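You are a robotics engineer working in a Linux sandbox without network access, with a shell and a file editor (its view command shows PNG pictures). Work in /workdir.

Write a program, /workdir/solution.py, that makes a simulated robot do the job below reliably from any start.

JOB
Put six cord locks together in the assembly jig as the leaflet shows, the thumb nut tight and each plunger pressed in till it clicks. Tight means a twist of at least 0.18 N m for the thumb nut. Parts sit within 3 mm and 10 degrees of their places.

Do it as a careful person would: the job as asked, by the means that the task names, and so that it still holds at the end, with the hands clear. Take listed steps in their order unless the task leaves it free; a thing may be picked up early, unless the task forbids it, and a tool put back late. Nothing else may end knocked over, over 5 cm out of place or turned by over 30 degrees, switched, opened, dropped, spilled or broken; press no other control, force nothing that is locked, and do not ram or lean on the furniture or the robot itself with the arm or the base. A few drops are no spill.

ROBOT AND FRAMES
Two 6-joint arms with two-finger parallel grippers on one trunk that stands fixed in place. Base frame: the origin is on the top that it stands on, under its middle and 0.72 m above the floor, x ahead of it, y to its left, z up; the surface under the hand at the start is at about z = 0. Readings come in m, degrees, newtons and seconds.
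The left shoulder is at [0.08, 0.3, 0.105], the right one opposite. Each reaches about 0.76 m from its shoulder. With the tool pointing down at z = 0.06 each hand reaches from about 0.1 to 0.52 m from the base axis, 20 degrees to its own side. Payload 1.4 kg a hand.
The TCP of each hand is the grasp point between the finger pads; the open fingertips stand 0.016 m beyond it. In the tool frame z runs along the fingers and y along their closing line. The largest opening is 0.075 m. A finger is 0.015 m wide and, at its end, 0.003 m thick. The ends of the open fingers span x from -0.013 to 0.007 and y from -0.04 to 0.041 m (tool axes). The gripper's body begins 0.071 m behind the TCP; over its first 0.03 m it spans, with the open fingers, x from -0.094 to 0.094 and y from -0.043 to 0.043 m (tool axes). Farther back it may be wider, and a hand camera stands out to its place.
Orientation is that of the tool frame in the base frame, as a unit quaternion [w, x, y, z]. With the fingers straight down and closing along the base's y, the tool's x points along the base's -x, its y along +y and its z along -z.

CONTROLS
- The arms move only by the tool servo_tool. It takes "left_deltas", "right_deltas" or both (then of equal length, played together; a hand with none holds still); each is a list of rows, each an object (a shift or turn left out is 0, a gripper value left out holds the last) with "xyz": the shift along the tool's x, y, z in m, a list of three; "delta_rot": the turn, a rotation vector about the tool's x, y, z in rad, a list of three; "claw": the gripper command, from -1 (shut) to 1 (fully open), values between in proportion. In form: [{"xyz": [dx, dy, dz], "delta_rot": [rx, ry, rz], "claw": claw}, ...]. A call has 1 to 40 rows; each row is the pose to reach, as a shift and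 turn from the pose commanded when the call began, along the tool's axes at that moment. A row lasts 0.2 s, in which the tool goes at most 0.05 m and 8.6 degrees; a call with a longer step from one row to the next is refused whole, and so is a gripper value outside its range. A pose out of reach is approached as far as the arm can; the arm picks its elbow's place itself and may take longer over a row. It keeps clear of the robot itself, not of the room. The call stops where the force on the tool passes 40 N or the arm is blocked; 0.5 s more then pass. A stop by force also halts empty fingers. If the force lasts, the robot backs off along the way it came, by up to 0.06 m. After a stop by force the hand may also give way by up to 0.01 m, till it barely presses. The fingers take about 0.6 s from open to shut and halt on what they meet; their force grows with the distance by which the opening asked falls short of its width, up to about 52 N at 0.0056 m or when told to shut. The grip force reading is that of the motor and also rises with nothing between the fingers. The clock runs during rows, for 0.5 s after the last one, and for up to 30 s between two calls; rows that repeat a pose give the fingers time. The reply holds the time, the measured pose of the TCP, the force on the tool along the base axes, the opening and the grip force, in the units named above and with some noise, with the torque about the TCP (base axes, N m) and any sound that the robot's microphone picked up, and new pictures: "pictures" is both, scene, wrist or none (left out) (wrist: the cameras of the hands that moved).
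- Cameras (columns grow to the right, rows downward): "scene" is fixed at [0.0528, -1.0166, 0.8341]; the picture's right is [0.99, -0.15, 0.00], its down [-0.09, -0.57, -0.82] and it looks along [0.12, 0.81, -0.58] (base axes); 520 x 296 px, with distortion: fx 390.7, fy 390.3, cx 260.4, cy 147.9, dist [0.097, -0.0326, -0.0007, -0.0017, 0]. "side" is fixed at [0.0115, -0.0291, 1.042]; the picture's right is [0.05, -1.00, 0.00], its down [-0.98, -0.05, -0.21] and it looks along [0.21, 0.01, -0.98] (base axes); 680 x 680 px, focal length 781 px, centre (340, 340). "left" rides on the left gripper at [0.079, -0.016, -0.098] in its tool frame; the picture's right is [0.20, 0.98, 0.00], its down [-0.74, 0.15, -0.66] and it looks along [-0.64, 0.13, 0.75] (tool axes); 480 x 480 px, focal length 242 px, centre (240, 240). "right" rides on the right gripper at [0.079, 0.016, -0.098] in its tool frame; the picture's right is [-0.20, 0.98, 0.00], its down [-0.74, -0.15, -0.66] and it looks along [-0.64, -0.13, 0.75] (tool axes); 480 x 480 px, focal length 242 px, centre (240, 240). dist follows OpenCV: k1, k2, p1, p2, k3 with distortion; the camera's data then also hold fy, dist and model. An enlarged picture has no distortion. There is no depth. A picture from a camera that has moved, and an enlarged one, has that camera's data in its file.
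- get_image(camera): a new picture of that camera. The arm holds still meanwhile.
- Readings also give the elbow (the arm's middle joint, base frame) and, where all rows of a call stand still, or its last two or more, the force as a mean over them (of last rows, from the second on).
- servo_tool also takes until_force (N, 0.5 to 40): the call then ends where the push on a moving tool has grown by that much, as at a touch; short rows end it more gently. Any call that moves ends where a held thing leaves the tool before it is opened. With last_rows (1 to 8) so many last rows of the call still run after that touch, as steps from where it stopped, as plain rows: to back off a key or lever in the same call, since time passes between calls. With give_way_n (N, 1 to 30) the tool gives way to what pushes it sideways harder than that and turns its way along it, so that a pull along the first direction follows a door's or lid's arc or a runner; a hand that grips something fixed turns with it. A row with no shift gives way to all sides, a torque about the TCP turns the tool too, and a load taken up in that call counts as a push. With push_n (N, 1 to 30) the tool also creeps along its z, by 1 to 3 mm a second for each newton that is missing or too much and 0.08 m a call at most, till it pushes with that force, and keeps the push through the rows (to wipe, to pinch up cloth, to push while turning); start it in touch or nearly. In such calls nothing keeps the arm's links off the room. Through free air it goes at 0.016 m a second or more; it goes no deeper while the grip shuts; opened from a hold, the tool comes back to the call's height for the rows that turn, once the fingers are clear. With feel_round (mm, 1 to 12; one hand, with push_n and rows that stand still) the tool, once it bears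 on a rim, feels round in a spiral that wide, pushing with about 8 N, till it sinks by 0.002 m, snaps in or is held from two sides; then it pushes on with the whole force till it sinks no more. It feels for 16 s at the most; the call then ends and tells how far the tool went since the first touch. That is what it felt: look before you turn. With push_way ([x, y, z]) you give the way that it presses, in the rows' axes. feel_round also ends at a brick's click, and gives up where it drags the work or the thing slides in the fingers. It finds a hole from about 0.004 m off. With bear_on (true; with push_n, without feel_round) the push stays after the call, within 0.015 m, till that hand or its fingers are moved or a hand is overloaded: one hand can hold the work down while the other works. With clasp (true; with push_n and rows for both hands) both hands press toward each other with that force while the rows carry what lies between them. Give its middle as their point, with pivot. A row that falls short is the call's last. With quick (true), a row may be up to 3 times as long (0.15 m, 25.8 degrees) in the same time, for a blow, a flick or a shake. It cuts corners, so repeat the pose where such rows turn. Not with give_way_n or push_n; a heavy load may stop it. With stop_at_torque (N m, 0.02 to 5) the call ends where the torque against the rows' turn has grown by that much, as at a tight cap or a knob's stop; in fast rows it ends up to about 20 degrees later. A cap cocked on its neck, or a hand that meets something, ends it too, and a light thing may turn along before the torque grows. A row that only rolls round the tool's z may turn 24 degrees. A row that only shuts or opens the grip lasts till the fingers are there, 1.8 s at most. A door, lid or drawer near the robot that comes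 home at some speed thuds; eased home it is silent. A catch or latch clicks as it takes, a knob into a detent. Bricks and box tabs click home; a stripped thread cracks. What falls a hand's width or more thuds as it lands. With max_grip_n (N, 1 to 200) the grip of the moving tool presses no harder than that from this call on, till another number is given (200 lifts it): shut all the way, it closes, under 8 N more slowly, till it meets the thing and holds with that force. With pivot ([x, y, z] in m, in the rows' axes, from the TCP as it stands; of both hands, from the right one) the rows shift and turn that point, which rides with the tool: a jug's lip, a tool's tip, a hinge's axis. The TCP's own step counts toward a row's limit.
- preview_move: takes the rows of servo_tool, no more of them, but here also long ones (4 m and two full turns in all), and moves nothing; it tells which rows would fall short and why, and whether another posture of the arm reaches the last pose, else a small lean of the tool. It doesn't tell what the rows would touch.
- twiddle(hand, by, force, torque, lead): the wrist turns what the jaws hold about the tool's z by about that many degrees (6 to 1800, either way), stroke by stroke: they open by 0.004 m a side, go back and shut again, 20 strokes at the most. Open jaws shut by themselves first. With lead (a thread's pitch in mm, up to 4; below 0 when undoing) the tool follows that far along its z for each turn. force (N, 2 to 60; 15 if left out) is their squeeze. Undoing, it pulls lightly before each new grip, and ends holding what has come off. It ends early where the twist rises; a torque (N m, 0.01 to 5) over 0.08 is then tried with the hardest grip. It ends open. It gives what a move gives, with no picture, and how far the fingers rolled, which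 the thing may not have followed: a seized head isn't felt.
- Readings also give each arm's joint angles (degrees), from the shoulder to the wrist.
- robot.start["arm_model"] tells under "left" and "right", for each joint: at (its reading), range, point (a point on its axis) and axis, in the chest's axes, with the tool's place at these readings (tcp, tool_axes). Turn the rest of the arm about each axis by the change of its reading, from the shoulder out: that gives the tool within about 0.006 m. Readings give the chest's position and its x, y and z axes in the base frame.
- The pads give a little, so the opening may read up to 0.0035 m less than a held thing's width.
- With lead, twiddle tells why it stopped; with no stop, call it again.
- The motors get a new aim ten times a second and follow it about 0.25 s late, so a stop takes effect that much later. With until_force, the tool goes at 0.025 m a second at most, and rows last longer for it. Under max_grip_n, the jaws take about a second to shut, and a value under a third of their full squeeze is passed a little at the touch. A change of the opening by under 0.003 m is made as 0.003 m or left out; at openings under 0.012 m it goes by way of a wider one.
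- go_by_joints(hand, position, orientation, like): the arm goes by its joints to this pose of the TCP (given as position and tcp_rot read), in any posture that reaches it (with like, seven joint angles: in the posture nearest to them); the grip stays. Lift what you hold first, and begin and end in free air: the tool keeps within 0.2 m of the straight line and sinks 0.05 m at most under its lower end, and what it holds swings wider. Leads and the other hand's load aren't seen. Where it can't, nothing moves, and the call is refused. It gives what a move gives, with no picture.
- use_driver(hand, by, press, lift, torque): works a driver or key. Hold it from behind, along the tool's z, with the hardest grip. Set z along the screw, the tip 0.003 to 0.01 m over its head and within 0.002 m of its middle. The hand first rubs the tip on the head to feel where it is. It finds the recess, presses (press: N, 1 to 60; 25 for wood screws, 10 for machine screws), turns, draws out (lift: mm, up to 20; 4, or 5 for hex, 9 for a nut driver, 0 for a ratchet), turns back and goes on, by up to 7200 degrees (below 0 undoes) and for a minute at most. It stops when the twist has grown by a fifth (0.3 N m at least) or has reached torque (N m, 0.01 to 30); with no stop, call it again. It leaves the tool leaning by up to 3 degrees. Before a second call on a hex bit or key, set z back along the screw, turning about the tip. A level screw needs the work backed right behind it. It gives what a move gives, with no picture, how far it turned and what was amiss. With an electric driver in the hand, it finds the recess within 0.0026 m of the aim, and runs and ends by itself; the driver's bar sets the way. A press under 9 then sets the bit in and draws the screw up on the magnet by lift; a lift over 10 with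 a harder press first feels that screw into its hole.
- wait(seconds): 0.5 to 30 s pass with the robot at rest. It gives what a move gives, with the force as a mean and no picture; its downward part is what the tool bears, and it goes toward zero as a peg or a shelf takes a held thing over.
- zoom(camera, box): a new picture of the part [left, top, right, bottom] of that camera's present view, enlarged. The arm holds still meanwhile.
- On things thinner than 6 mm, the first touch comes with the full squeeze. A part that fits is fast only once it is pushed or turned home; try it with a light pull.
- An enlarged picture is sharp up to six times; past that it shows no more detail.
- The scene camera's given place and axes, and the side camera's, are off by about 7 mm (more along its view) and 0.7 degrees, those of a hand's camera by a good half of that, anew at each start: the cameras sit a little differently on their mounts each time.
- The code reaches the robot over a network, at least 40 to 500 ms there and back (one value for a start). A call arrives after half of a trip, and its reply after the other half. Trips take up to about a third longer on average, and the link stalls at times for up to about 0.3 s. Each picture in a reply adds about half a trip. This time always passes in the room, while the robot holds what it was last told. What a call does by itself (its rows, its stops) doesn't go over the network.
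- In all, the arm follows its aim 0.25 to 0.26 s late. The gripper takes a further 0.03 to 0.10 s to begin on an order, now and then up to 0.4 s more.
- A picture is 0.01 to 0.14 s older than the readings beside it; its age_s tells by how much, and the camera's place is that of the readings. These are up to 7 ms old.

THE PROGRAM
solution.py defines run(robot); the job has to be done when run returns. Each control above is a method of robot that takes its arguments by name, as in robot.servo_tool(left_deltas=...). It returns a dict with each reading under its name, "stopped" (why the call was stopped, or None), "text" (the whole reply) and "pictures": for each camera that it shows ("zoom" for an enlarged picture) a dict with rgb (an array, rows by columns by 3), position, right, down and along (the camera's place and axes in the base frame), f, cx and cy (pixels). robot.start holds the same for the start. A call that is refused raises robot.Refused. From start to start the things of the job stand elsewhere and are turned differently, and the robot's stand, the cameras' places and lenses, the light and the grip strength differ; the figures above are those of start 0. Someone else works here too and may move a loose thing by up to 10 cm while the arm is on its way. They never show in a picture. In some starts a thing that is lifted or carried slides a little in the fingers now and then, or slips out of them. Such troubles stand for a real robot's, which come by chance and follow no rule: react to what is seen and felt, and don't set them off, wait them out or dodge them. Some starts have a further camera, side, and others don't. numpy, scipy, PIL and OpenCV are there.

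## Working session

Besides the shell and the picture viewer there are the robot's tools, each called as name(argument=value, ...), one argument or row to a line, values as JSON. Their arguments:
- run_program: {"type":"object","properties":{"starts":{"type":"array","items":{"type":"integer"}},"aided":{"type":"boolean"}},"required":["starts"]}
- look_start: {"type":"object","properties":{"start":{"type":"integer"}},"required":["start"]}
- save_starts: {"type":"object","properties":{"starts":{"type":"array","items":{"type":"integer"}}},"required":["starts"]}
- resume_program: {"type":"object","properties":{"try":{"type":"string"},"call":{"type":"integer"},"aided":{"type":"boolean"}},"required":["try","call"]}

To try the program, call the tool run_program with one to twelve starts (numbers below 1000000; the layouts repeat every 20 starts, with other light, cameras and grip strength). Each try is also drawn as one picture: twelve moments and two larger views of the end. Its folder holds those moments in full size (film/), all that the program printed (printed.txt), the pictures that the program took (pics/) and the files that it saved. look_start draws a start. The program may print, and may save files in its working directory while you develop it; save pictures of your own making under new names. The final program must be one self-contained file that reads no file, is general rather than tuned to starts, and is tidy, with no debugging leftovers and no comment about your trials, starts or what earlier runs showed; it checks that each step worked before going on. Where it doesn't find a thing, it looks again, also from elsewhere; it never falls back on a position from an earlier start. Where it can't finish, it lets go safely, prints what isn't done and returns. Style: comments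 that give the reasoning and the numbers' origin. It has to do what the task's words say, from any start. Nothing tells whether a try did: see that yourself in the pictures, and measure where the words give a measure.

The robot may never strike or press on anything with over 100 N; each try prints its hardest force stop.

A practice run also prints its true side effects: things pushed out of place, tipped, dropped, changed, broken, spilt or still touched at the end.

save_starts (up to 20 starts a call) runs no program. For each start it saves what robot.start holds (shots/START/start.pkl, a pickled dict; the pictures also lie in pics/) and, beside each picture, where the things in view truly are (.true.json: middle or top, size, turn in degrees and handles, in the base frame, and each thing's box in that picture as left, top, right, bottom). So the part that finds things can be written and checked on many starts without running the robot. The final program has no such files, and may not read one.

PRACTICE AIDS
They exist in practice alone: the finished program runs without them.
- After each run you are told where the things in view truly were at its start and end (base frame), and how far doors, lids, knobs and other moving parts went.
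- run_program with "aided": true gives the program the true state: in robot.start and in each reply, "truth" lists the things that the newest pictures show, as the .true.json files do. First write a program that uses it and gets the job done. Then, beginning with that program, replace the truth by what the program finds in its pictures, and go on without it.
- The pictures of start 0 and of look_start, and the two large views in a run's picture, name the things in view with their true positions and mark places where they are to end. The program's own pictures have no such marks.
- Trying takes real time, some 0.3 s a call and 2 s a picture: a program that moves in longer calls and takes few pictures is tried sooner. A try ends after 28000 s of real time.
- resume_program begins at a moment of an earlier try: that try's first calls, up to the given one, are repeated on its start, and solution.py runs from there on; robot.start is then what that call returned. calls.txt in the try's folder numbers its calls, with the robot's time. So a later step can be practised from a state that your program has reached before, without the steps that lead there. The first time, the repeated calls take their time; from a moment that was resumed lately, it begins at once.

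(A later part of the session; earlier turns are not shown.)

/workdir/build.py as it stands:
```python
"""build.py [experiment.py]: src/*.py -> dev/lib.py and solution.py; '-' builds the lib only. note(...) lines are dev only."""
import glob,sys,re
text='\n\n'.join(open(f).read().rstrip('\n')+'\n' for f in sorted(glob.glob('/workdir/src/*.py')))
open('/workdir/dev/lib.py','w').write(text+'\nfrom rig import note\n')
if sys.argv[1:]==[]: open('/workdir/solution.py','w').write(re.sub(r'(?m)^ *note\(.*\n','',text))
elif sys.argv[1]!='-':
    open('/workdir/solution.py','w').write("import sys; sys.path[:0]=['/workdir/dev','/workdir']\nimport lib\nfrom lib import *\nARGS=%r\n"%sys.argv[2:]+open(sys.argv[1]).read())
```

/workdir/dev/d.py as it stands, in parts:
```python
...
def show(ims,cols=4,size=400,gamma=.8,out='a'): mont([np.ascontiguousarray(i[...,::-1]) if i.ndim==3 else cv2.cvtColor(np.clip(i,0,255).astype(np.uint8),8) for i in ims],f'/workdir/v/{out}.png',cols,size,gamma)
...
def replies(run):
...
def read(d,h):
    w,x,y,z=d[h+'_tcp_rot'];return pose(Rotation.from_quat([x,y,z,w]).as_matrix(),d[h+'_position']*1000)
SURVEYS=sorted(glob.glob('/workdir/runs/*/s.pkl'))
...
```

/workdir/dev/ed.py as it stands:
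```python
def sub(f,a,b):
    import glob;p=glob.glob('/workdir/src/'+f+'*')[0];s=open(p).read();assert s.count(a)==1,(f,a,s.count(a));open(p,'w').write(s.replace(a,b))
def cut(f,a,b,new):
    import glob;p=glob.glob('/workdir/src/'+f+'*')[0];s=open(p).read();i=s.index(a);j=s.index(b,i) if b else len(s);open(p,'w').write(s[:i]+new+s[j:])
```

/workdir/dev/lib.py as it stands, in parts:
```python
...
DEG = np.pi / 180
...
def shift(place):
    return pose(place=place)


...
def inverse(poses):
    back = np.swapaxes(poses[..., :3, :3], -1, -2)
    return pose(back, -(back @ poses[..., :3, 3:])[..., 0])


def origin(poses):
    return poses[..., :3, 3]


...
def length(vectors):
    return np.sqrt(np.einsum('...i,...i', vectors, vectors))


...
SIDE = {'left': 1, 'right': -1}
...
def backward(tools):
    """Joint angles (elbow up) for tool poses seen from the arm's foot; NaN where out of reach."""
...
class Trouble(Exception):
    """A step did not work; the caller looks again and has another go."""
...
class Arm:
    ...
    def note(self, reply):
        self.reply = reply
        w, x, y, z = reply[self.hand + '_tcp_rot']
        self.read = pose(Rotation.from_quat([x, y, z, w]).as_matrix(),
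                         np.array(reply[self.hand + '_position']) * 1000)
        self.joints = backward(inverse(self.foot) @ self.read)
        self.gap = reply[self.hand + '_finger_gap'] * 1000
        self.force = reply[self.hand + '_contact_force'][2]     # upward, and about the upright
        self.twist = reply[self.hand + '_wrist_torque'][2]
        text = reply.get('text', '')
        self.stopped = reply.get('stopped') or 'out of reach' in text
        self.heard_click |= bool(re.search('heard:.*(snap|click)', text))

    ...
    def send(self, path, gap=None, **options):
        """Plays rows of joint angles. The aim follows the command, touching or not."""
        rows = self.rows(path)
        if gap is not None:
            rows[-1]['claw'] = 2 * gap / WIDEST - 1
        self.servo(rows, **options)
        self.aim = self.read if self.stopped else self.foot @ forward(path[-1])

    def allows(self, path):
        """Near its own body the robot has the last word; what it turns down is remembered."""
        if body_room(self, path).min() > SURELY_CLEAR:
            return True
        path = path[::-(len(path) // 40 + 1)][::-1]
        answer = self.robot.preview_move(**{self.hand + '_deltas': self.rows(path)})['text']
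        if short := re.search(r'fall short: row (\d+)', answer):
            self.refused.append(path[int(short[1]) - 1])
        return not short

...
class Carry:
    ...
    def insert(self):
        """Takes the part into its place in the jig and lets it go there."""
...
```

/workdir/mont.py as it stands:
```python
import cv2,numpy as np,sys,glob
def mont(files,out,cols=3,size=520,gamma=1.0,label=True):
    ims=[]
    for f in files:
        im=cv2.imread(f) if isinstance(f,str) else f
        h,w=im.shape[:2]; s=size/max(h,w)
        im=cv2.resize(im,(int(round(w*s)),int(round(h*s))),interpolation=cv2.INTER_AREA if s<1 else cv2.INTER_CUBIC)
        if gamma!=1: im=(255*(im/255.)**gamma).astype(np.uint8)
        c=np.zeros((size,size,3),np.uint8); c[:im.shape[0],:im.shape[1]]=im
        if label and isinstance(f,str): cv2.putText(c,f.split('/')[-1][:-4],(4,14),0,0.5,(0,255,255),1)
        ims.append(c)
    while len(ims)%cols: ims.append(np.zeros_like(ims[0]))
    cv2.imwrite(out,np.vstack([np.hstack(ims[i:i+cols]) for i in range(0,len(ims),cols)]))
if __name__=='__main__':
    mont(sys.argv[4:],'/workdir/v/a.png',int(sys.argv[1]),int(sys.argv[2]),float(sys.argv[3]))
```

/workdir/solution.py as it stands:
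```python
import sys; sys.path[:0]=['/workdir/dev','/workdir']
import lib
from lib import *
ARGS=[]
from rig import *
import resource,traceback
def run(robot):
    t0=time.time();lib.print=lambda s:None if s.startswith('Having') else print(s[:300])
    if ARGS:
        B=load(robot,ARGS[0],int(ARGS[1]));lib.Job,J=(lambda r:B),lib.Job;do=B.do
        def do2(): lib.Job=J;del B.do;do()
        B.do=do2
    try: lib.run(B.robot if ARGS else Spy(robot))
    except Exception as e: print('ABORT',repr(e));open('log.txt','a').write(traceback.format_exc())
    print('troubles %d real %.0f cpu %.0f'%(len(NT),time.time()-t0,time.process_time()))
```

```bash
cd /workdir && cat > dev/rp.py <<'E'
from d import *
R=replies(sys.argv[1]);h=sys.argv[4]
for n in range(int(sys.argv[2]),int(sys.argv[3])+1):
    d=R[n];c=d['call'].split()[1]
    if h+'_position' in d:
        T=read(d,h);j=backward(inverse(shift([60,300*SIDE[h],0]))@T)
        print(n,c,origin(T),(j/DEG).round(1),d[h+'_contact_force'],d[h+'_finger_gap'],[e[:150] for e in d['extra'] if 'allow' not in e and 'picture' not in e])
    else: print(n,c,[e[:150] for e in d['extra']][:1] if c=='preview_move' else '')
E
cd dev; for a in "227 397 403 left" "245 699 704 right" "239 1346 1351 left" "243 365 370 left" "248 970 973 right" "242 459 464 left"; do set -- $a; echo == $1; python3 rp.py 047_start$1 $2 $3 $4; done
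```

```text
== 227
397 servo_tool [439.3 152.   20.6] [-26.9  38.8 -13.4 -23.9   0.3 -61.5] [-6.7  4.2  0.3] 0.0358 []
398 servo_tool [440.4 152.   39.8] [-26.8  38.3 -17.  -19.8   0.3 -61.2] [-5.7  2.9 -0.9] 0.0106 ['stopped in row 2 (left hand): the held thing left the tool; the commanded pose is now the measured one']
399 servo_tool [439.8 151.8  60. ] [-26.8  37.7 -20.6 -15.6   0.2 -61.2] [-4.6  1.5 -2.3] 0.0 []
400 servo_tool [438.9 152.4  45.7] [-26.9  37.8 -17.5 -18.7   0.4 -61.3] [ 0.3 -0.6  1.3] 0.0 []
401 servo_tool [439.3 152.4  45.2] [-26.8  38.  -17.8 -18.5   0.3 -61.4] [ 0.8 -0.3 -0.5] 0.0484 []
402 servo_tool [439.1 152.5  64.8] [-26.8  37.7 -21.7 -14.2   0.3 -61.4] [ 0.3 -0.6 -3.8] 0.0484 []
403 servo_tool [439.6 152.3  65.9] [-26.8  37.8 -22.2 -13.8   0.3 -61.4] [-1.3 -0.4 -1.4] 0.0364 []
== 245
699 zoom 
700 servo_tool [492.8 -79.9  26.7] [ 31.9  48.9 -32.6 -17.    0.5 103.1] [1.8 0.4 0.9] 0.0064 []
701 servo_tool [493.1 -79.7  47.2] [ 31.8  49.  -37.4 -12.3   0.6 103.2] [-3.3 -2.4 -0.5] 0.0 ['stopped in row 2 (right hand): the held thing left the tool; the commanded pose is now the measured one']
702 servo_tool [492.8 -79.7  46.7] [ 31.8  48.9 -37.1 -12.4   0.6 103.1] [2.3 2.  0.7] 0.0191 []
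703 servo_tool [492.1 -80.   68.7] [ 31.8  49.  -42.3  -7.5   0.8 103.2] [-4.6 -3.1 -1.3] 0.0191 []
704 servo_tool [246.5 -10.2  94.7] [ 63.   20.5  -3.  -18.1   0.8  57.1] [-1.6 -1.4 -1.6] 0.0751 []
== 239
1346 get_image 
1347 servo_tool [ 269.  -177.9   58.4] [-65.3  57.5 -56.  -18.7  -9.2 -22.8] [ 3.2 -4.4  5.5] 0.0112 []
1348 servo_tool [ 269.3 -177.7   57.8] [-65.3  57.4 -55.6 -18.9  -9.2 -22.7] [ 1.3 -2.4  0.9] 0.0252 []
1349 preview_move ['every row is in reach']
1350 servo_tool [252.8 199.6 196.7] [-29.7 -18.3  13.2 -14.9  -0.2 -11.3] [ 2.  -1.3  2.5] 0.0252 []
1351 servo_tool [266.9 329.  192.7] [  7.7 -20.   15.2 -15.    0.4   0.1] [-2.1 -0.1 -1.9] 0.0252 []
== 243
365 get_image 
366 servo_tool [275.4 -72.8  38.3] [-62.1  54.  -43.7  -6.2  -2.1 -30.2] [ 2.6 -4.8  6.6] 0.0172 []
367 zoom 
368 servo_tool [275.8 -72.9  35.1] [-62.1  54.  -43.1  -6.8  -2.1 -30.1] [-0.9  0.1  0. ] 0.0304 []
369 servo_tool [352.2 171.7 197.3] [-25.1   8.3 -11.7 -11.4  -1.  -14.1] [ 3.5 -1.9  3. ] 0.0304 []
370 servo_tool [268.1 329.8 193.6] [  8.2 -19.8  14.8 -15.   -0.   -0. ] [-1.8 -0.4 -0.8] 0.0304 []
== 248
970 servo_tool [156.1 -84.2  54.3] [ 57.6   0.8  30.3 -31.8   2.1 -40. ] [-0.7 -4.9 -0.3] 0.0253 []
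971 zoom 
972 servo_tool [156.  -84.1  76. ] [ 57.6  -0.4  26.4 -26.7   2.2 -39.9] [ 0.2  0.2 -1.7] 0.0253 []
973 servo_tool [198.  -66.1  71.7] [ 53.    8.1  18.2 -27.2   2.4 -32.8] [0.4 0.9 0.7] 0.075 []
== 242
459 servo_tool [301.1 100.1  46.7] [-35.6  15.3  14.7 -34.3   0.4  31.6] [-0.7  1.   0.7] 0.0192 []
460 zoom 
461 servo_tool [300.1 100.2  31.1] [-35.5  16.7  16.7 -37.1  -0.   31.5] [ 0.4  1.1 15.8] 0.0192 []
462 servo_tool [298.2 101.   28.8] [-35.7  16.8  17.1 -37.2   0.2  31.6] [ 3.8  0.9 28.3] 0.019 []
463 servo_tool [296.9 100.6  49.3] [-36.2  15.2  14.2 -32.8   0.8  31.9] [ 0.5  0.2 -2.1] 0.0192 []
464 servo_tool [321.7 139.8  72.1] [-23.9   6.4  19.8 -30.1   1.   79.7] [ 1.3 -0.5 -0.5] 0.0745 []
```

```bash
cd /workdir && python3 - <<'E'
import sys; sys.path.insert(0,'dev')
from ed import sub,cut
sub('d_',"""            if 'left the tool' in self.reply['text']:
                raise Trouble(f'a part has slipped out of the {self.hand} hand')
            if self.stopped or length(origin(self.aim)""","""            self.check_slip()
            if self.stopped or length(origin(self.aim)""")
sub('d_',"""    def follow(self, path""","""    def check_slip(self):
        if 'left the tool' in self.reply['text']:
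            raise Trouble(f'a part has slipped out of the {self.hand} hand')

    def follow(self, path""")
sub('d_',"""        self.send(path, gap)
        self.lag +=""","""        self.send(path, gap)
        self.check_slip()
        self.lag +=""")
E
python3 build.py && python3 -c "import solution" && grep -n "note(\|open(\|print(" solution.py
```

```text
267:        self.note(robot.start)
289:    def note(self, reply):
315:            self.note(self.robot.servo_tool(**{self.hand + '_deltas': rows}, **options))
2100:                print(f'Having another go: {trouble}.')
2387:        print('All six cord locks are put together.')
2391:        print(f"Stopped: {trouble}. Still to do: {', '.join(left)}.")
```

run_program(
  starts=[30106,41227,52350,63471,74592,85613,96735,107856,218977,329098,430219,541320],
)

```text
start 30106: the program ran to its end; ended at 1649 s after 1099 calls; force stops 0; side effects: ball board is still touched; picture: runs/048_start30106/film.png
truly, at the start (base frame, m): keeper bar middle [0.465, 0.068, 0.006], turned -87.0 degrees; cord lock ball middle [0.196, 0.295, 0.01], turned 89.0 degrees; small spring middle [0.518, -0.144, 0.005], turned -97.0 degrees; cord lock ball middle [0.355, 0.436, 0.01], turned 101.0 degrees; small spring middle [0.417, 0.196, 0.005], turned 83.0 degrees; cord lock ball middle [0.422, 0.369, 0.01], turned -98.0 degrees; small spring middle [0.348, 0.11, 0.005], turned 12.0 degrees; cord lock ball middle [0.457, 0.29, 0.01], turned 85.0 degrees; small spring middle [0.409, 0.138, 0.005], turned 174.0 degrees; cord lock ball middle [0.471, 0.247, 0.01], turned 130.0 degrees; small spring middle [0.203, 0.037, 0.005], turned 50.0 degrees; cord lock ball middle [0.432, -0.129, 0.01],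 turned -89.0 degrees; small spring middle [0.195, 0.003, 0.005], turned -122.0 degrees; thumb nut middle [0.154, -0.046, 0.008], turned -67.0 degrees; loose plunger middle [0.174, 0.156, 0.006], turned -90.0 degrees; loose plunger middle [0.168, -0.106, 0.006], turned 41.0 degrees
truly, at the end (base frame, m): keeper bar middle [0.27, 0.122, 0.024], turned -90.0 degrees; cord lock ball middle [0.271, 0.227, 0.02], turned 89.0 degrees; small spring middle [0.263, 0.221, 0.033], turned -34.0 degrees; cord lock ball middle [0.27, 0.049, 0.019], turned 91.0 degrees; small spring middle [0.269, 0.195, 0.016], turned -93.0 degrees; cord lock ball middle [0.27, 0.195, 0.019], turned 90.0 degrees; small spring middle [0.271, 0.082, 0.016], turned 141.0 degrees; cord lock ball middle [0.27, 0.081, 0.019], turned 92.0 degrees; small spring middle [0.269, 0.164, 0.016], turned 169.0 degrees; cord lock ball middle [0.27, 0.163, 0.019], turned 91.0 degrees; small spring middle [0.27, 0.049, 0.016], turned -79.0 degrees; small spring middle [0.27, 0.017, 0.017], turned -41.0 degrees; thumb nut middle [0.27, 0.122, 0.038], turned -58.0 degrees; loose plunger middle [0.174, 0.156, 0.006], turned -90.0 degrees; loose plunger middle [0.168, -0.106, 0.006], turned 41.0 degrees; loose plunger middle [0.205, -0.115, 0.006], turned -80.0 degrees
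Having another go: the thumb nut doesn't go in.
Having another go: the spring hasn't stayed as it was put.
Having another go: the spring isn't where it was.
Having another go: the spring isn't where it was.
Having another go: the spring isn't where it was.
Having another go: the spring isn't where it was.
Having another go: the spring isn't where it was.
Having another go: the spring isn't where it was.
Having another go: the spring hasn't stayed as it was put.
Having another go: the spring hasn't stayed as it was put.
Having another go: the spring hasn't stayed as it was put.
Having another go: the spring hasn't stayed as it was put.
Having another go: the spring hasn't stayed as it was put.
Having another go: the left arm was held up.
Stopped: the left arm was held up. Still to do: fit the spring 105 mm along the jig, fit the plunger -105 mm along the jig, fit the plunger -73 mm along the jig, fit the plunger -41 mm along the jig, fit the plunger 41 mm along the jig, fit the plunger 73 mm along the jig, fit the plunger 105 mm along the jig.

start 41227: the program ran to its end; ended at 1483 s after 951 calls; force stops 0; side effects: none; picture: runs/048_start41227/film.png
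truly, at the start (base frame, m): keeper bar middle [0.44, 0.148, 0.006], turned -90.0 degrees; cord lock ball middle [0.311, 0.053, 0.01], turned 68.0 degrees; small spring middle [0.32, -0.113, 0.005], turned -120.0 degrees; cord lock ball middle [0.343, 0.38, 0.01], turned -151.0 degrees; small spring middle [0.136, -0.073, 0.005], turned 29.0 degrees; cord lock ball middle [0.474, -0.021, 0.01], turned -96.0 degrees; small spring middle [0.443, -0.215, 0.005], turned 127.0 degrees; cord lock ball middle [0.225, 0.29, 0.01], turned -93.0 degrees; cord lock ball middle [0.218, 0.03, 0.01], turned 176.0 degrees; cord lock ball middle [0.455, -0.113, 0.01], turned -152.0 degrees; small spring middle [0.503, -0.12, 0.005], turned 31.0 degrees; thumb nut middle [0.13, 0.049, 0.008], turned 103.0 degrees; loose plunger middle [0.195, -0.101, 0.006], turned -30.0 degrees; loose plunger middle [0.206, -0.026, 0.006], turned 119.0 degrees; loose plunger middle [0.498, 0.084, 0.006], turned 54.0 degrees; loose plunger middle [0.155, -0.214, 0.006], turned -148.0 degrees
truly, at the end (base frame, m): keeper bar middle [0.27, 0.022, 0.024], turned -90.0 degrees; cord lock ball middle [0.27, 0.095, 0.019], turned 90.0 degrees; small spring middle [0.269, -0.052, 0.016], turned -128.0 degrees; cord lock ball middle [0.27, -0.051, 0.019], turned 90.0 degrees; small spring middle [0.27, -0.081, 0.016], turned 106.0 degrees; cord lock ball middle [0.27, -0.019, 0.019], turned -90.0 degrees; cord lock ball middle [0.27, 0.128, 0.019], turned 89.0 degrees; cord lock ball middle [0.27, 0.063, 0.019], turned 90.0 degrees; cord lock ball middle [0.27, -0.083, 0.019], turned -90.0 degrees; small spring middle [0.554, -0.193, 0.004], turned -162.0 degrees; thumb nut middle [0.27, 0.022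, 0.038], turned 86.0 degrees; loose plunger middle [0.195, -0.101, 0.006], turned -30.0 degrees; loose plunger middle [0.206, -0.026, 0.006], turned 119.0 degrees; loose plunger middle [0.498, 0.084, 0.006], turned 54.0 degrees; loose plunger middle [0.289, -0.157, 0.006], turned -102.0 degrees; loose plunger middle [0.377, 0.033, 0.006], turned 173.0 degrees
Having another go: the thumb nut doesn't go in.
Having another go: the spring isn't where it was.
Having another go: the fingers don't have the spring.
Having another go: the fingers don't have the spring.
Having another go: no hand can get at the spring.
Having another go: no hand can get at the spring.
Having another go: no hand can get at the spring.
Having another go: no hand can get at the spring.
Having another go: no hand can get at the spring.
Having another go: no hand can get at the spring.
Having another go: no hand can get at the spring.
Having another go: no hand can get at the spring.
Having another go: no hand can get at the spring.
Having another go: no hand can get at the spring.
Having another go: no hand can get at the spring.
Having another go: no hand can get at the spring.
Having another go: no hand can get at the spring.
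Having another go: no hand can get at the spring.
Stopped: no hand can get at the spring. Still to do: fit the spring 41 mm along the jig, fit the plunger -105 mm along the jig, fit the plunger -73 mm along the jig, fit the plunger -41 mm along the jig, fit the plunger 41 mm along the jig, fit the plunger 73 mm along the jig, fit the plunger 105 mm along the jig.

start 52350: the program ran to its end; ended at 1964 s after 1427 calls; force stops 0; side effects: none; picture: runs/048_start52350/film.png
truly, at the start (base frame, m): keeper bar middle [0.483, 0.28, 0.006], turned 90.0 degrees; cord lock ball middle [0.147, 0.147, 0.01], turned 175.0 degrees; cord lock ball middle [0.493, 0.095, 0.01], turned -173.0 degrees; small spring middle [0.492, 0.026, 0.005], turned -46.0 degrees; cord lock ball middle [0.31, 0.187, 0.01], turned 127.0 degrees; cord lock ball middle [0.429, 0.181, 0.01], turned -73.0 degrees; small spring middle [0.503, -0.098, 0.005], turned 23.0 degrees; cord lock ball middle [0.291, 0.281, 0.01], turned 91.0 degrees; small spring middle [0.43, 0.112, 0.005], turned 134.0 degrees; cord lock ball middle [0.173, -0.064, 0.01], turned 175.0 degrees; small spring middle [0.092, -0.101, 0.005], turned -17.0 degrees; thumb nut middle [0.196, 0.104, 0.008], turned -138.0 degrees; loose plunger middle [0.429, 0.277, 0.006], turned -114.0 degrees; loose plunger middle [0.49, -0.14, 0.006], turned -155.0 degrees; loose plunger middle [0.143, 0.033, 0.006], turned -133.0 degrees; loose plunger middle [0.256, -0.131, 0.006], turned -156.0 degrees
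truly, at the end (base frame, m): keeper bar middle [0.27, 0.072, 0.024], turned -90.0 degrees; cord lock ball middle [0.27, 0.113, 0.019], turned 90.0 degrees; cord lock ball middle [0.27, -0.001, 0.019], turned 90.0 degrees; small spring middle [0.27, -0.001, 0.016], turned 16.0 degrees; cord lock ball middle [0.27, 0.177, 0.019], turned -92.0 degrees; cord lock ball middle [0.27, 0.031, 0.019], turned -90.0 degrees; small spring middle [0.27, 0.115, 0.016], turned 75.0 degrees; cord lock ball middle [0.27, 0.145, 0.019], turned 87.0 degrees; small spring middle [0.271, 0.146, 0.016], turned 162.0 degrees; cord lock ball middle [0.27, -0.033, 0.019], turned -91.0 degrees; small spring middle [0.271, -0.033, 0.016], turned 45.0 degrees; thumb nut middle [0.27, 0.072, 0.038], turned 163.0 degrees; loose plunger middle [0.27, 0.145, 0.032], turned 87.0 degrees; loose plunger middle [0.27, 0.031, 0.032], turned -91.0 degrees; loose plunger middle [0.27, 0.177, 0.032], turned 88.0 degrees; loose plunger middle [0.27, 0.113, 0.032], turned -90.0 degrees
Having another go: a part has slipped out of the left hand.
Having another go: a part has slipped out of the left hand.
Having another go: a part has slipped out of the left hand.
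Having another go: something is in the way of the left hand.
All six cord locks are put together.

start 63471: the program ran to its end; ended at 1054 s after 747 calls; force stops 0; side effects: none; picture: runs/048_start63471/film.png
truly, at the start (base frame, m): keeper bar middle [0.44, 0.148, 0.006], turned -90.0 degrees; cord lock ball middle [0.307, 0.104, 0.01], turned 173.0 degrees; small spring middle [0.496, 0.088, 0.005], turned -96.0 degrees; cord lock ball middle [0.499, 0.267, 0.01], turned 146.0 degrees; small spring middle [0.37, 0.138, 0.01], turned -22.0 degrees; cord lock ball middle [0.328, 0.053, 0.01], turned -110.0 degrees; small spring middle [0.487, -0.171, 0.005], turned 123.0 degrees; cord lock ball middle [0.204, 0.002, 0.01], turned 157.0 degrees; small spring middle [0.498, 0.131, 0.005], turned -155.0 degrees; cord lock ball middle [0.218, 0.213, 0.01], turned 65.0 degrees; small spring middle [0.216, 0.067, 0.005], turned 68.0 degrees; cord lock ball middle [0.259, 0.282, 0.01], turned 72.0 degrees; small spring middle [0.488, 0.003, 0.005], turned -56.0 degrees; thumb nut middle [0.168, -0.086, 0.008], turned 40.0 degrees; loose plunger middle [0.09, 0.011, 0.006], turned 162.0 degrees; loose plunger middle [0.125, -0.092, 0.006], turned -95.0 degrees
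truly, at the end (base frame, m): keeper bar middle [0.27, 0.022, 0.024], turned -90.0 degrees; cord lock ball middle [0.27, 0.095, 0.019], turned 90.0 degrees; small spring middle [0.27, 0.095, 0.016], turned -50.0 degrees; cord lock ball middle [0.27, -0.051, 0.019], turned 90.0 degrees; small spring middle [0.269, 0.127, 0.016], turned 22.0 degrees; cord lock ball middle [0.27, -0.083, 0.019], turned 90.0 degrees; small spring middle [0.487, -0.171, 0.005], turned 123.0 degrees; cord lock ball middle [0.27, -0.019, 0.019], turned -90.0 degrees; small spring middle [0.498, 0.131, 0.005], turned -155.0 degrees; cord lock ball middle [0.27, 0.127, 0.019], turned -91.0 degrees; small spring middle [0.27, 0.064, 0.016], turned 144.0 degrees; cord lock ball middle [0.27, 0.063, 0.019], turned -92.0 degrees; small spring middle [0.488, 0.003, 0.005], turned -56.0 degrees; thumb nut middle [0.27, 0.022, 0.038], turned 117.0 degrees; loose plunger middle [0.09, 0.011, 0.006], turned 162.0 degrees; loose plunger middle [0.125, -0.092, 0.006], turned -95.0 degrees
Having another go: the thumb nut doesn't go in.
Having another go: the thumb nut doesn't go in.
Having another go: the thumb nut doesn't go in.
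Having another go: something is in the way of the left hand.
Having another go: the right arm was held up.
Having another go: the right arm has no clear way.
Having another go: the right arm has no clear way.
Having another go: the right arm has no clear way.
Having another go: the right arm has no clear way.
Having another go: the right arm has no clear way.
Having another go: the right arm has no clear way.
Having another go: the right arm has no clear way.
Having another go: the right arm has no clear way.
Having another go: the right arm has no clear way.
Having another go: the right arm has no clear way.
Having another go: the right arm has no clear way.
Stopped: the right arm has no clear way. Still to do: fit the spring -105 mm along the jig, fit the spring -73 mm along the jig, fit the spring -41 mm along the jig, fit the plunger -105 mm along the jig, fit the plunger -73 mm along the jig, fit the plunger -41 mm along the jig, fit the plunger 41 mm along the jig, fit the plunger 73 mm along the jig, fit the plunger 105 mm along the jig.

start 74592: the program ran to its end; ended at 1969 s after 1421 calls; force stops 0; side effects: none; picture: runs/048_start74592/film.png
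truly, at the start (base frame, m): keeper bar middle [0.39, 0.098, 0.006], turned -90.0 degrees; cord lock ball middle [0.465, 0.237, 0.01], turned 68.0 degrees; small spring middle [0.252, 0.211, 0.005], turned -81.0 degrees; cord lock ball middle [0.311, 0.264, 0.01], turned -1.0 degrees; cord lock ball middle [0.071, 0.117, 0.01], turned 143.0 degrees; small spring middle [0.256, 0.066, 0.005], turned -168.0 degrees; cord lock ball middle [0.208, 0.163, 0.01], turned -3.0 degrees; small spring middle [0.24, 0.121, 0.004], turned -90.0 degrees; cord lock ball middle [0.042, -0.121, 0.01], turned 46.0 degrees; small spring middle [0.153, -0.054, 0.005], turned 127.0 degrees; cord lock ball middle [0.263, 0.119, 0.01], turned 94.0 degrees; small spring middle [0.402, -0.095, 0.005], turned -71.0 degrees; thumb nut middle [0.431, -0.266, 0.008], turned -55.0 degrees; loose plunger middle [0.193, -0.26, 0.006], turned -87.0 degrees; loose plunger middle [0.26, -0.004, 0.006], turned 113.0 degrees; loose plunger middle [0.44, 0.042, 0.006], turned -5.0 degrees
truly, at the end (base frame, m): keeper bar middle [0.39, 0.098, 0.006], turned -90.0 degrees; cord lock ball middle [0.22, 0.078, 0.019], turned 90.0 degrees; small spring middle [0.252, 0.211, 0.005], turned -81.0 degrees; cord lock ball middle [0.22, -0.1, 0.019], turned -93.0 degrees; cord lock ball middle [0.22, -0.068, 0.019], turned 89.0 degrees; small spring middle [0.256, 0.066, 0.005], turned -168.0 degrees; cord lock ball middle [0.22, 0.014, 0.019], turned -91.0 degrees; small spring middle [0.24, 0.121, 0.004], turned -90.0 degrees; cord lock ball middle [-0.015, -0.177, 0.01], turned 46.0 degrees; small spring middle [0.153, -0.054, 0.005], turned 127.0 degrees; cord lock ball middle [0.22, 0.045, 0.019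], turned 90.0 degrees; small spring middle [0.402, -0.095, 0.005], turned -71.0 degrees; thumb nut middle [0.431, -0.266, 0.008], turned -55.0 degrees; loose plunger middle [0.193, -0.26, 0.006], turned -87.0 degrees; loose plunger middle [0.26, -0.004, 0.006], turned 113.0 degrees; loose plunger middle [0.44, 0.042, 0.006], turned -5.0 degrees
Having another go: the ball isn't where it was.
Having another go: no ball is to be found.
Stopped: no ball is to be found. Still to do: fit the ball -105 mm along the jig, fit the keeper bar 0 mm along the jig, fit the thumb nut 0 mm along the jig, fit the spring -105 mm along the jig, fit the spring -73 mm along the jig, fit the spring -41 mm along the jig, fit the spring 41 mm along the jig, fit the spring 73 mm along the jig, fit the spring 105 mm along the jig, fit the plunger -105 mm along the jig, fit the plunger -73 mm along the jig, fit the plunger -41 mm along the jig, fit the plunger 41 mm along the jig, fit the plunger 73 mm along the jig, fit the plunger 105 mm along the jig.

start 85613: the program ran to its end; ended at 1859 s after 1260 calls; force stops 0; side effects: none; picture: runs/048_start85613/film.png
truly, at the start (base frame, m): keeper bar middle [0.44, 0.148, 0.006], turned -90.0 degrees; cord lock ball middle [0.394, 0.101, 0.01], turned -92.0 degrees; small spring middle [0.183, -0.137, 0.005], turned -2.0 degrees; cord lock ball middle [0.494, 0.243, 0.01], turned 100.0 degrees; small spring middle [0.437, -0.135, 0.005], turned -56.0 degrees; cord lock ball middle [0.502, 0.117, 0.01], turned -15.0 degrees; cord lock ball middle [0.171, 0.123, 0.01], turned -109.0 degrees; small spring middle [0.314, 0.177, 0.005], turned -150.0 degrees; cord lock ball middle [0.309, 0.075, 0.01], turned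 176.0 degrees; small spring middle [0.427, -0.208, 0.004], turned 93.0 degrees; cord lock ball middle [0.139, -0.122, 0.01], turned -52.0 degrees; small spring middle [0.48, -0.178, 0.005], turned 63.0 degrees; thumb nut middle [0.488, -0.218, 0.008], turned -136.0 degrees; loose plunger middle [0.208, 0.283, 0.006], turned -149.0 degrees; loose plunger middle [0.503, 0.026, 0.006], turned 68.0 degrees; loose plunger middle [0.198, -0.083, 0.006], turned 64.0 degrees
truly, at the end (base frame, m): keeper bar middle [0.27, 0.023, 0.024], turned 90.0 degrees; cord lock ball middle [0.27, 0.096, 0.019], turned -90.0 degrees; small spring middle [0.271, -0.052, 0.016], turned -15.0 degrees; cord lock ball middle [0.27, -0.051, 0.019], turned -89.0 degrees; small spring middle [0.27, -0.019, 0.016], turned 108.0 degrees; cord lock ball middle [0.27, -0.018, 0.019], turned -90.0 degrees; cord lock ball middle [0.27, 0.127, 0.019], turned -91.0 degrees; small spring middle [0.27, 0.128, 0.016], turned 47.0 degrees; cord lock ball middle [0.27, 0.063, 0.019], turned 89.0 degrees; cord lock ball middle [0.27, -0.082, 0.019], turned -90.0 degrees; small spring middle [0.27, 0.063, 0.016], turned 74.0 degrees; thumb nut middle [0.27, 0.023, 0.038], turned -178.0 degrees; loose plunger middle [0.27, 0.127, 0.032], turned 89.0 degrees; loose plunger middle [0.27, 0.063, 0.032], turned -91.0 degrees; loose plunger middle [0.27, -0.051, 0.032], turned 93.0 degrees; loose plunger middle [0.27, -0.018, 0.032], turned -90.0 degrees
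Having another go: the ball isn't where it was.
Having another go: the thumb nut doesn't go in.
Having another go: something is in the way of the right hand.
All six cord locks are put together.

start 96735: the program ran to its end; ended at 1695 s after 1228 calls; force stops 0; side effects: none; picture: runs/048_start96735/film.png
truly, at the start (base frame, m): keeper bar middle [0.39, 0.148, 0.006], turned -90.0 degrees; cord lock ball middle [0.15, 0.098, 0.01], turned 45.0 degrees; small spring middle [0.315, 0.248, 0.01], turned -121.0 degrees; cord lock ball middle [0.161, 0.034, 0.01], turned -102.0 degrees; small spring middle [0.262, 0.119, 0.005], turned 134.0 degrees; cord lock ball middle [0.187, 0.207, 0.01], turned 101.0 degrees; small spring middle [0.45, 0.031, 0.005], turned 8.0 degrees; cord lock ball middle [0.12, 0.051, 0.01], turned 162.0 degrees; small spring middle [0.441, 0.058, 0.005], turned -57.0 degrees; cord lock ball middle [0.26, -0.069, 0.01], turned -176.0 degrees; small spring middle [0.399, -0.117, 0.005], turned 87.0 degrees; cord lock ball middle [0.09, -0.054, 0.01], turned -40.0 degrees; small spring middle [0.405, -0.074, 0.005], turned 153.0 degrees; thumb nut middle [0.438, -0.197, 0.008], turned -133.0 degrees; loose plunger middle [0.348, 0.342, 0.006], turned -29.0 degrees; loose plunger middle [0.417, -0.024, 0.006], turned -82.0 degrees
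truly, at the end (base frame, m): keeper bar middle [0.22, 0.022, 0.024], turned -90.0 degrees; cord lock ball middle [0.22, 0.095, 0.019], turned 89.0 degrees; cord lock ball middle [0.22, 0.063, 0.019], turned -90.0 degrees; small spring middle [0.22, 0.129, 0.016], turned 44.0 degrees; small spring middle [0.221, -0.018, 0.016], turned 42.0 degrees; cord lock ball middle [0.22, -0.019, 0.019], turned -90.0 degrees; small spring middle [0.22, 0.064, 0.016], turned -11.0 degrees; cord lock ball middle [0.22, -0.083, 0.019], turned -90.0 degrees; small spring middle [0.221, -0.053, 0.016], turned 44.0 degrees; cord lock ball middle [0.22, -0.051, 0.019], turned -91.0 degrees; small spring middle [0.22, -0.082, 0.016], turned -42.0 degrees; thumb nut middle [0.22, 0.022, 0.038], turned -166.0 degrees; loose plunger middle [0.22, 0.127, 0.032], turned 89.0 degrees; loose plunger middle [0.22, 0.095, 0.032], turned 89.0 degrees; loose plunger middle [0.22, -0.083, 0.032], turned -90.0 degrees; loose plunger middle [0.22, -0.019, 0.032], turned -90.0 degrees
All six cord locks are put together.

start 107856: the program ran to its end; ended at 1682 s after 1224 calls; force stops 0; side effects: none; picture: runs/048_start107856/film.png
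truly, at the start (base frame, m): keeper bar middle [0.44, 0.148, 0.006], turned -90.0 degrees; cord lock ball middle [0.312, 0.209, 0.01], turned 114.0 degrees; small spring middle [0.497, -0.193, 0.005], turned 39.0 degrees; cord lock ball middle [0.413, 0.321, 0.01], turned 140.0 degrees; small spring middle [0.447, -0.179, 0.005], turned -103.0 degrees; cord lock ball middle [0.225, 0.077, 0.01], turned -161.0 degrees; cord lock ball middle [0.344, 0.021, 0.01], turned -24.0 degrees; cord lock ball middle [0.451, -0.035, 0.01], turned -170.0 degrees; small spring middle [0.213, -0.153, 0.005], turned -157.0 degrees; cord lock ball middle [0.158, 0.049, 0.01], turned -89.0 degrees; thumb nut middle [0.153, -0.172, 0.008], turned -83.0 degrees; loose plunger middle [0.261, 0.28, 0.006], turned 160.0 degrees; loose plunger middle [0.2, -0.042, 0.006], turned 131.0 degrees; loose plunger middle [0.448, -0.072, 0.006], turned 152.0 degrees; loose plunger middle [0.48, -0.226, 0.006], turned 116.0 degrees; loose plunger middle [0.499, -0.093, 0.006], turned -31.0 degrees
truly, at the end (base frame, m): keeper bar middle [0.27, 0.023, 0.024], turned 90.0 degrees; cord lock ball middle [0.27, 0.128, 0.019], turned 91.0 degrees; cord lock ball middle [0.27, -0.05, 0.019], turned 92.0 degrees; cord lock ball middle [0.27, 0.064, 0.019], turned -90.0 degrees; cord lock ball middle [0.27, -0.018, 0.019], turned -89.0 degrees; cord lock ball middle [0.27, -0.082, 0.019], turned -89.0 degrees; small spring middle [0.27, -0.018, 0.016], turned -169.0 degrees; cord lock ball middle [0.27, 0.096, 0.019], turned -91.0 degrees; thumb nut middle [0.27, 0.023, 0.038], turned -25.0 degrees; loose plunger middle [0.27, 0.128, 0.032], turned 91.0 degrees; loose plunger middle [0.27, -0.05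, 0.032], turned -89.0 degrees; loose plunger middle [0.27, 0.096, 0.032], turned -91.0 degrees; loose plunger middle [0.27, 0.064, 0.032], turned -90.0 degrees; loose plunger middle [0.27, -0.018, 0.032], turned -89.0 degrees; loose plunger middle [0.27, -0.082, 0.032], turned -86.0 degrees; sample tube middle [0.245, -0.351, 0.033], turned -31.0 degrees
Having another go: the right arm can't get there.
All six cord locks are put together.

start 218977: the program ran to its end; ended at 2182 s after 1375 calls; force stops 0; side effects: none; picture: runs/048_start218977/film.png
truly, at the start (base frame, m): keeper bar middle [0.439, 0.17, 0.006], turned -88.0 degrees; cord lock ball middle [0.21, 0.06, 0.01], turned 50.0 degrees; small spring middle [0.297, 0.208, 0.005], turned -107.0 degrees; cord lock ball middle [0.233, 0.23, 0.01], turned 80.0 degrees; small spring middle [0.483, 0.098, 0.005], turned -51.0 degrees; small spring middle [0.519, -0.226, 0.005], turned -87.0 degrees; cord lock ball middle [0.317, 0.072, 0.01], turned 95.0 degrees; small spring middle [0.303, 0.007, 0.005], turned 1.0 degrees; cord lock ball middle [0.204, 0.114, 0.01], turned 130.0 degrees; small spring middle [0.194, -0.035, 0.005], turned -109.0 degrees; cord lock ball middle [0.143, -0.075, 0.01], turned 57.0 degrees; small spring middle [0.399, 0.006, 0.004], turned -7.0 degrees; thumb nut middle [0.145, -0.155, 0.008], turned -116.0 degrees; loose plunger middle [0.347, 0.032, 0.006], turned 140.0 degrees; loose plunger middle [0.472, -0.093, 0.006], turned 161.0 degrees; loose plunger middle [0.473, -0.19, 0.006], turned -117.0 degrees
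truly, at the end (base frame, m): keeper bar middle [0.27, 0.022, 0.024], turned 90.0 degrees; cord lock ball middle [0.27, 0.063, 0.019], turned 90.0 degrees; small spring middle [0.27, 0.096, 0.016], turned 79.0 degrees; cord lock ball middle [0.27, 0.095, 0.019], turned -91.0 degrees; small spring middle [0.271, 0.062, 0.016], turned 132.0 degrees; cord lock ball middle [0.27, -0.051, 0.019], turned 92.0 degrees; small spring middle [0.271, -0.082, 0.016], turned -73.0 degrees; cord lock ball middle [0.27, -0.083, 0.019], turned 90.0 degrees; small spring middle [0.271, -0.018, 0.016], turned -89.0 degrees; cord lock ball middle [0.27, 0.127, 0.019], turned 88.0 degrees; small spring middle [0.271, -0.051, 0.016], turned 176.0 degrees; cord lock ball middle [0.27, -0.019, 0.019], turned 91.0 degrees; small spring middle [0.271, 0.128, 0.016], turned 171.0 degrees; thumb nut middle [0.27, 0.022, 0.038], turned -177.0 degrees; loose plunger middle [0.27, 0.095, 0.032], turned -91.0 degrees; loose plunger middle [0.27, -0.051, 0.032], turned -88.0 degrees
Having another go: a part has slipped out of the right hand.
Having another go: the thumb nut doesn't go in.
Having another go: the thumb nut doesn't go in.
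All six cord locks are put together.

start 329098: the program ran to its end; ended at 1752 s after 1369 calls; force stops 0; side effects: none; picture: runs/048_start329098/film.png
truly, at the start (base frame, m): keeper bar middle [0.403, 0.134, 0.006], turned 89.0 degrees; cord lock ball middle [0.182, 0.362, 0.01], turned 91.0 degrees; small spring middle [0.331, 0.183, 0.01], turned -65.0 degrees; cord lock ball middle [0.13, 0.212, 0.01], turned 100.0 degrees; small spring middle [0.185, 0.089, 0.005], turned 18.0 degrees; cord lock ball middle [0.325, 0.077, 0.009], turned -5.0 degrees; small spring middle [0.063, -0.135, 0.005], turned -34.0 degrees; cord lock ball middle [0.433, -0.125, 0.01], turned -52.0 degrees; small spring middle [0.251, -0.187, 0.005], turned 116.0 degrees; cord lock ball middle [0.425, -0.044, 0.01], turned -11.0 degrees; small spring middle [0.088, 0.068, 0.005], turned 177.0 degrees; cord lock ball middle [0.257, 0.059, 0.01], turned -58.0 degrees; small spring middle [0.163, 0.036, 0.005], turned 141.0 degrees; thumb nut middle [0.21, -0.173, 0.008], turned -43.0 degrees; loose plunger middle [0.446, 0.199, 0.006], turned -111.0 degrees; loose plunger middle [0.102, -0.105, 0.006], turned -123.0 degrees
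truly, at the end (base frame, m): keeper bar middle [0.22, 0.073, 0.024], turned 90.0 degrees; cord lock ball middle [0.22, 0.146, 0.019], turned -90.0 degrees; cord lock ball middle [0.22, 0.178, 0.019], turned 90.0 degrees; small spring middle [0.22, 0.115, 0.016], turned -78.0 degrees; cord lock ball middle [0.22, 0.114, 0.019], turned 90.0 degrees; small spring middle [0.22, 0.145, 0.016], turned -159.0 degrees; cord lock ball middle [0.22, 0.0, 0.019], turned -90.0 degrees; small spring middle [0.219, -0.032, 0.016], turned 140.0 degrees; cord lock ball middle [0.22, -0.032, 0.019], turned 90.0 degrees; small spring middle [0.22, 0.0, 0.016], turned 99.0 degrees; cord lock ball middle [0.22, 0.032, 0.019], turned -90.0 degrees; small spring middle [0.219, 0.031, 0.016], turned 169.0 degrees; thumb nut middle [0.22, 0.073, 0.038], turned -19.0 degrees; loose plunger middle [0.22, 0.032, 0.032], turned 90.0 degrees; loose plunger middle [0.22, 0.0, 0.032], turned -89.0 degrees; loose plunger middle [0.22, 0.146, 0.032], turned 90.0 degrees
Having another go: the left arm can't get there.
Having another go: the fingers don't have the plunger.
All six cord locks are put together.

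start 430219: the program ran to its end; ended at 1702 s after 1297 calls; force stops 0; side effects: none; picture: runs/048_start430219/film.png
truly, at the start (base frame, m): keeper bar middle [0.419, 0.113, 0.006], turned -92.0 degrees; cord lock ball middle [0.488, -0.126, 0.01], turned 115.0 degrees; cord lock ball middle [0.159, 0.04, 0.01], turned -174.0 degrees; small spring middle [0.304, 0.139, 0.005], turned -82.0 degrees; cord lock ball middle [0.323, -0.156, 0.01], turned -102.0 degrees; small spring middle [0.396, -0.074, 0.005], turned -110.0 degrees; cord lock ball middle [0.247, 0.223, 0.01], turned 14.0 degrees; small spring middle [0.302, -0.267, 0.005], turned 90.0 degrees; cord lock ball middle [0.268, -0.264, 0.01], turned 0.0 degrees; small spring middle [0.135, -0.152, 0.005], turned 175.0 degrees; cord lock ball middle [0.441, -0.076, 0.01], turned -111.0 degrees; small spring middle [0.329, -0.317, 0.005], turned 174.0 degrees; thumb nut middle [0.23, -0.189, 0.008], turned -105.0 degrees; loose plunger middle [0.488, -0.201, 0.006], turned -130.0 degrees; loose plunger middle [0.179, -0.326, 0.006], turned 171.0 degrees; loose plunger middle [0.31, -0.202, 0.006], turned -176.0 degrees
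truly, at the end (base frame, m): keeper bar middle [0.27, -0.077, 0.024], turned -90.0 degrees; cord lock ball middle [0.27, -0.119, 0.019], turned 88.0 degrees; cord lock ball middle [0.27, 0.027, 0.019], turned 89.0 degrees; small spring middle [0.27, 0.029, 0.016], turned -41.0 degrees; cord lock ball middle [0.27, -0.15, 0.019], turned -89.0 degrees; small spring middle [0.269, -0.037, 0.016], turned -135.0 degrees; cord lock ball middle [0.27, -0.005, 0.019], turned -90.0 degrees; small spring middle [0.271, -0.119, 0.016], turned 72.0 degrees; cord lock ball middle [0.27, -0.183, 0.019], turned 90.0 degrees; small spring middle [0.27, -0.151, 0.016], turned -154.0 degrees; cord lock ball middle [0.27, -0.036, 0.019], turned -89.0 degrees; thumb nut middle [0.27, -0.078, 0.038], turned 176.0 degrees; loose plunger middle [0.27, -0.183, 0.032], turned -89.0 degrees; loose plunger middle [0.27, -0.005, 0.032], turned 90.0 degrees; loose plunger middle [0.27, -0.036, 0.032], turned -86.0 degrees; loose plunger middle [0.27, 0.027, 0.032], turned 90.0 degrees
Having another go: the fingers don't have the plunger.
All six cord locks are put together.

start 541320: the program ran to its end; ended at 2321 s after 1481 calls; force stops 0; side effects: none; picture: runs/048_start541320/film.png
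truly, at the start (base frame, m): keeper bar middle [0.39, 0.098, 0.006], turned -90.0 degrees; cord lock ball middle [0.442, 0.092, 0.01], turned -42.0 degrees; cord lock ball middle [0.205, 0.182, 0.01], turned 73.0 degrees; cord lock ball middle [0.233, 0.309, 0.01], turned 35.0 degrees; small spring middle [0.467, -0.262, 0.005], turned -94.0 degrees; cord lock ball middle [0.191, 0.134, 0.009], turned 77.0 degrees; cord lock ball middle [0.337, -0.031, 0.01], turned -153.0 degrees; cord lock ball middle [0.394, -0.177, 0.01], turned -115.0 degrees; thumb nut middle [0.242, -0.21, 0.008], turned 103.0 degrees; loose plunger middle [0.148, 0.219, 0.006], turned -16.0 degrees; loose plunger middle [0.264, -0.024, 0.006], turned 167.0 degrees; loose plunger middle [0.419, -0.069, 0.006], turned 51.0 degrees; loose plunger middle [0.164, -0.045, 0.006], turned 70.0 degrees; loose plunger middle [0.42, -0.233, 0.006], turned 146.0 degrees; loose plunger middle [0.075, -0.09, 0.006], turned -165.0 degrees; sample tube middle [0.393, -0.332, 0.033], turned -172.0 degrees
truly, at the end (base frame, m): keeper bar middle [0.219, -0.028, 0.024], turned -90.0 degrees; cord lock ball middle [0.22, -0.101, 0.019], turned -90.0 degrees; cord lock ball middle [0.22, 0.077, 0.019], turned 90.0 degrees; cord lock ball middle [0.22, 0.013, 0.019], turned -90.0 degrees; cord lock ball middle [0.22, 0.045, 0.019], turned -89.0 degrees; cord lock ball middle [0.22, -0.069, 0.019], turned -89.0 degrees; cord lock ball middle [0.22, -0.133, 0.019], turned -90.0 degrees; thumb nut middle [0.22, -0.027, 0.038], turned 76.0 degrees; loose plunger middle [0.22, 0.045, 0.032], turned 91.0 degrees; loose plunger middle [0.22, 0.077, 0.032], turned -90.0 degrees; loose plunger middle [0.22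, -0.069, 0.032], turned 91.0 degrees; loose plunger middle [0.22, -0.133, 0.032], turned 90.0 degrees; loose plunger middle [0.22, 0.013, 0.032], turned -88.0 degrees; loose plunger middle [0.22, -0.101, 0.032], turned 90.0 degrees; sample tube middle [0.261, -0.333, 0.033], turned -78.0 degrees; sample tube middle [0.327, -0.332, 0.033], turned 47.0 degrees
All six cord locks are put together.
```

```bash
cd /workdir; ls runs/048_start30106; ls runs/048_start30106/pics | wc -l; ls runs/048_start30106/pics | tail -5; tail -22 runs/048_start30106/calls.txt | cut -c1-260; cat runs/048_start30106/pics/$(ls runs/048_start30106/pics | grep json | tail -1)
```

```text
calls.txt
film
film.png
pics
printed.txt
solution.py
732
978_zoom.png
992_zoom.json
992_zoom.png
999_zoom.json
999_zoom.png
1078 1584.8 s servo_tool
1079 1585.8 s servo_tool
1080 1586.7 s servo_tool
1081 1586.8 s get_image
1082 1589.6 s servo_tool
1083 1606.6 s servo_tool
1084 1612.3 s servo_tool
1085 1613.3 s servo_tool
1086 1614.4 s servo_tool
1087 1614.5 s preview_move
1088 1616.6 s servo_tool
1089 1618.8 s servo_tool
1090 1622.5 s servo_tool
1091 1626.4 s servo_tool
1092 1630.2 s servo_tool
1093 1634.2 s servo_tool
1094 1634.5 s preview_move
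1095 1638.0 s servo_tool
1096 1641.6 s servo_tool
1097 1641.9 s preview_move
1098 1645.3 s servo_tool
1099 1649.0 s servo_tool
{"position": [0.2713, 0.2607, 0.137], "right": [0.7122, -0.7017, 0.0138], "down": [-0.5152, -0.5094, 0.6892], "along": [-0.4767, -0.498, -0.7243], "f": 1452.5, "cx": 198.0, "cy": 522.0, "age_s": 0.094}
```

View /workdir/runs/048_start30106/film.png

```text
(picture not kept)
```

```bash
cd /workdir/dev && cat > pp.py <<'E'
from d import *
import os
run,a,b=sys.argv[1],int(sys.argv[2]),int(sys.argv[3]);kind=sys.argv[4] if len(sys.argv)>4 else 'zoom'
cols=int(sys.argv[5]) if len(sys.argv)>5 else 8;size=int(sys.argv[6]) if len(sys.argv)>6 else 200
fs=sorted((int(os.path.basename(f).split('_')[0]),f) for f in glob.glob(f'/workdir/runs/{run}/pics/*_{kind}*.png'))
ims=[]
for n,f in fs:
    if a<=n<=b:
        im=cv2.imread(f)[...,::-1].copy();cv2.putText(im,str(n),(3,44),0,1.6,(255,255,0),3);ims.append(im)
print(len(ims));show(ims,cols,size)
E
python3 pp.py 048_start30106 715 1100 zoom 10 160
```

```text
65
```

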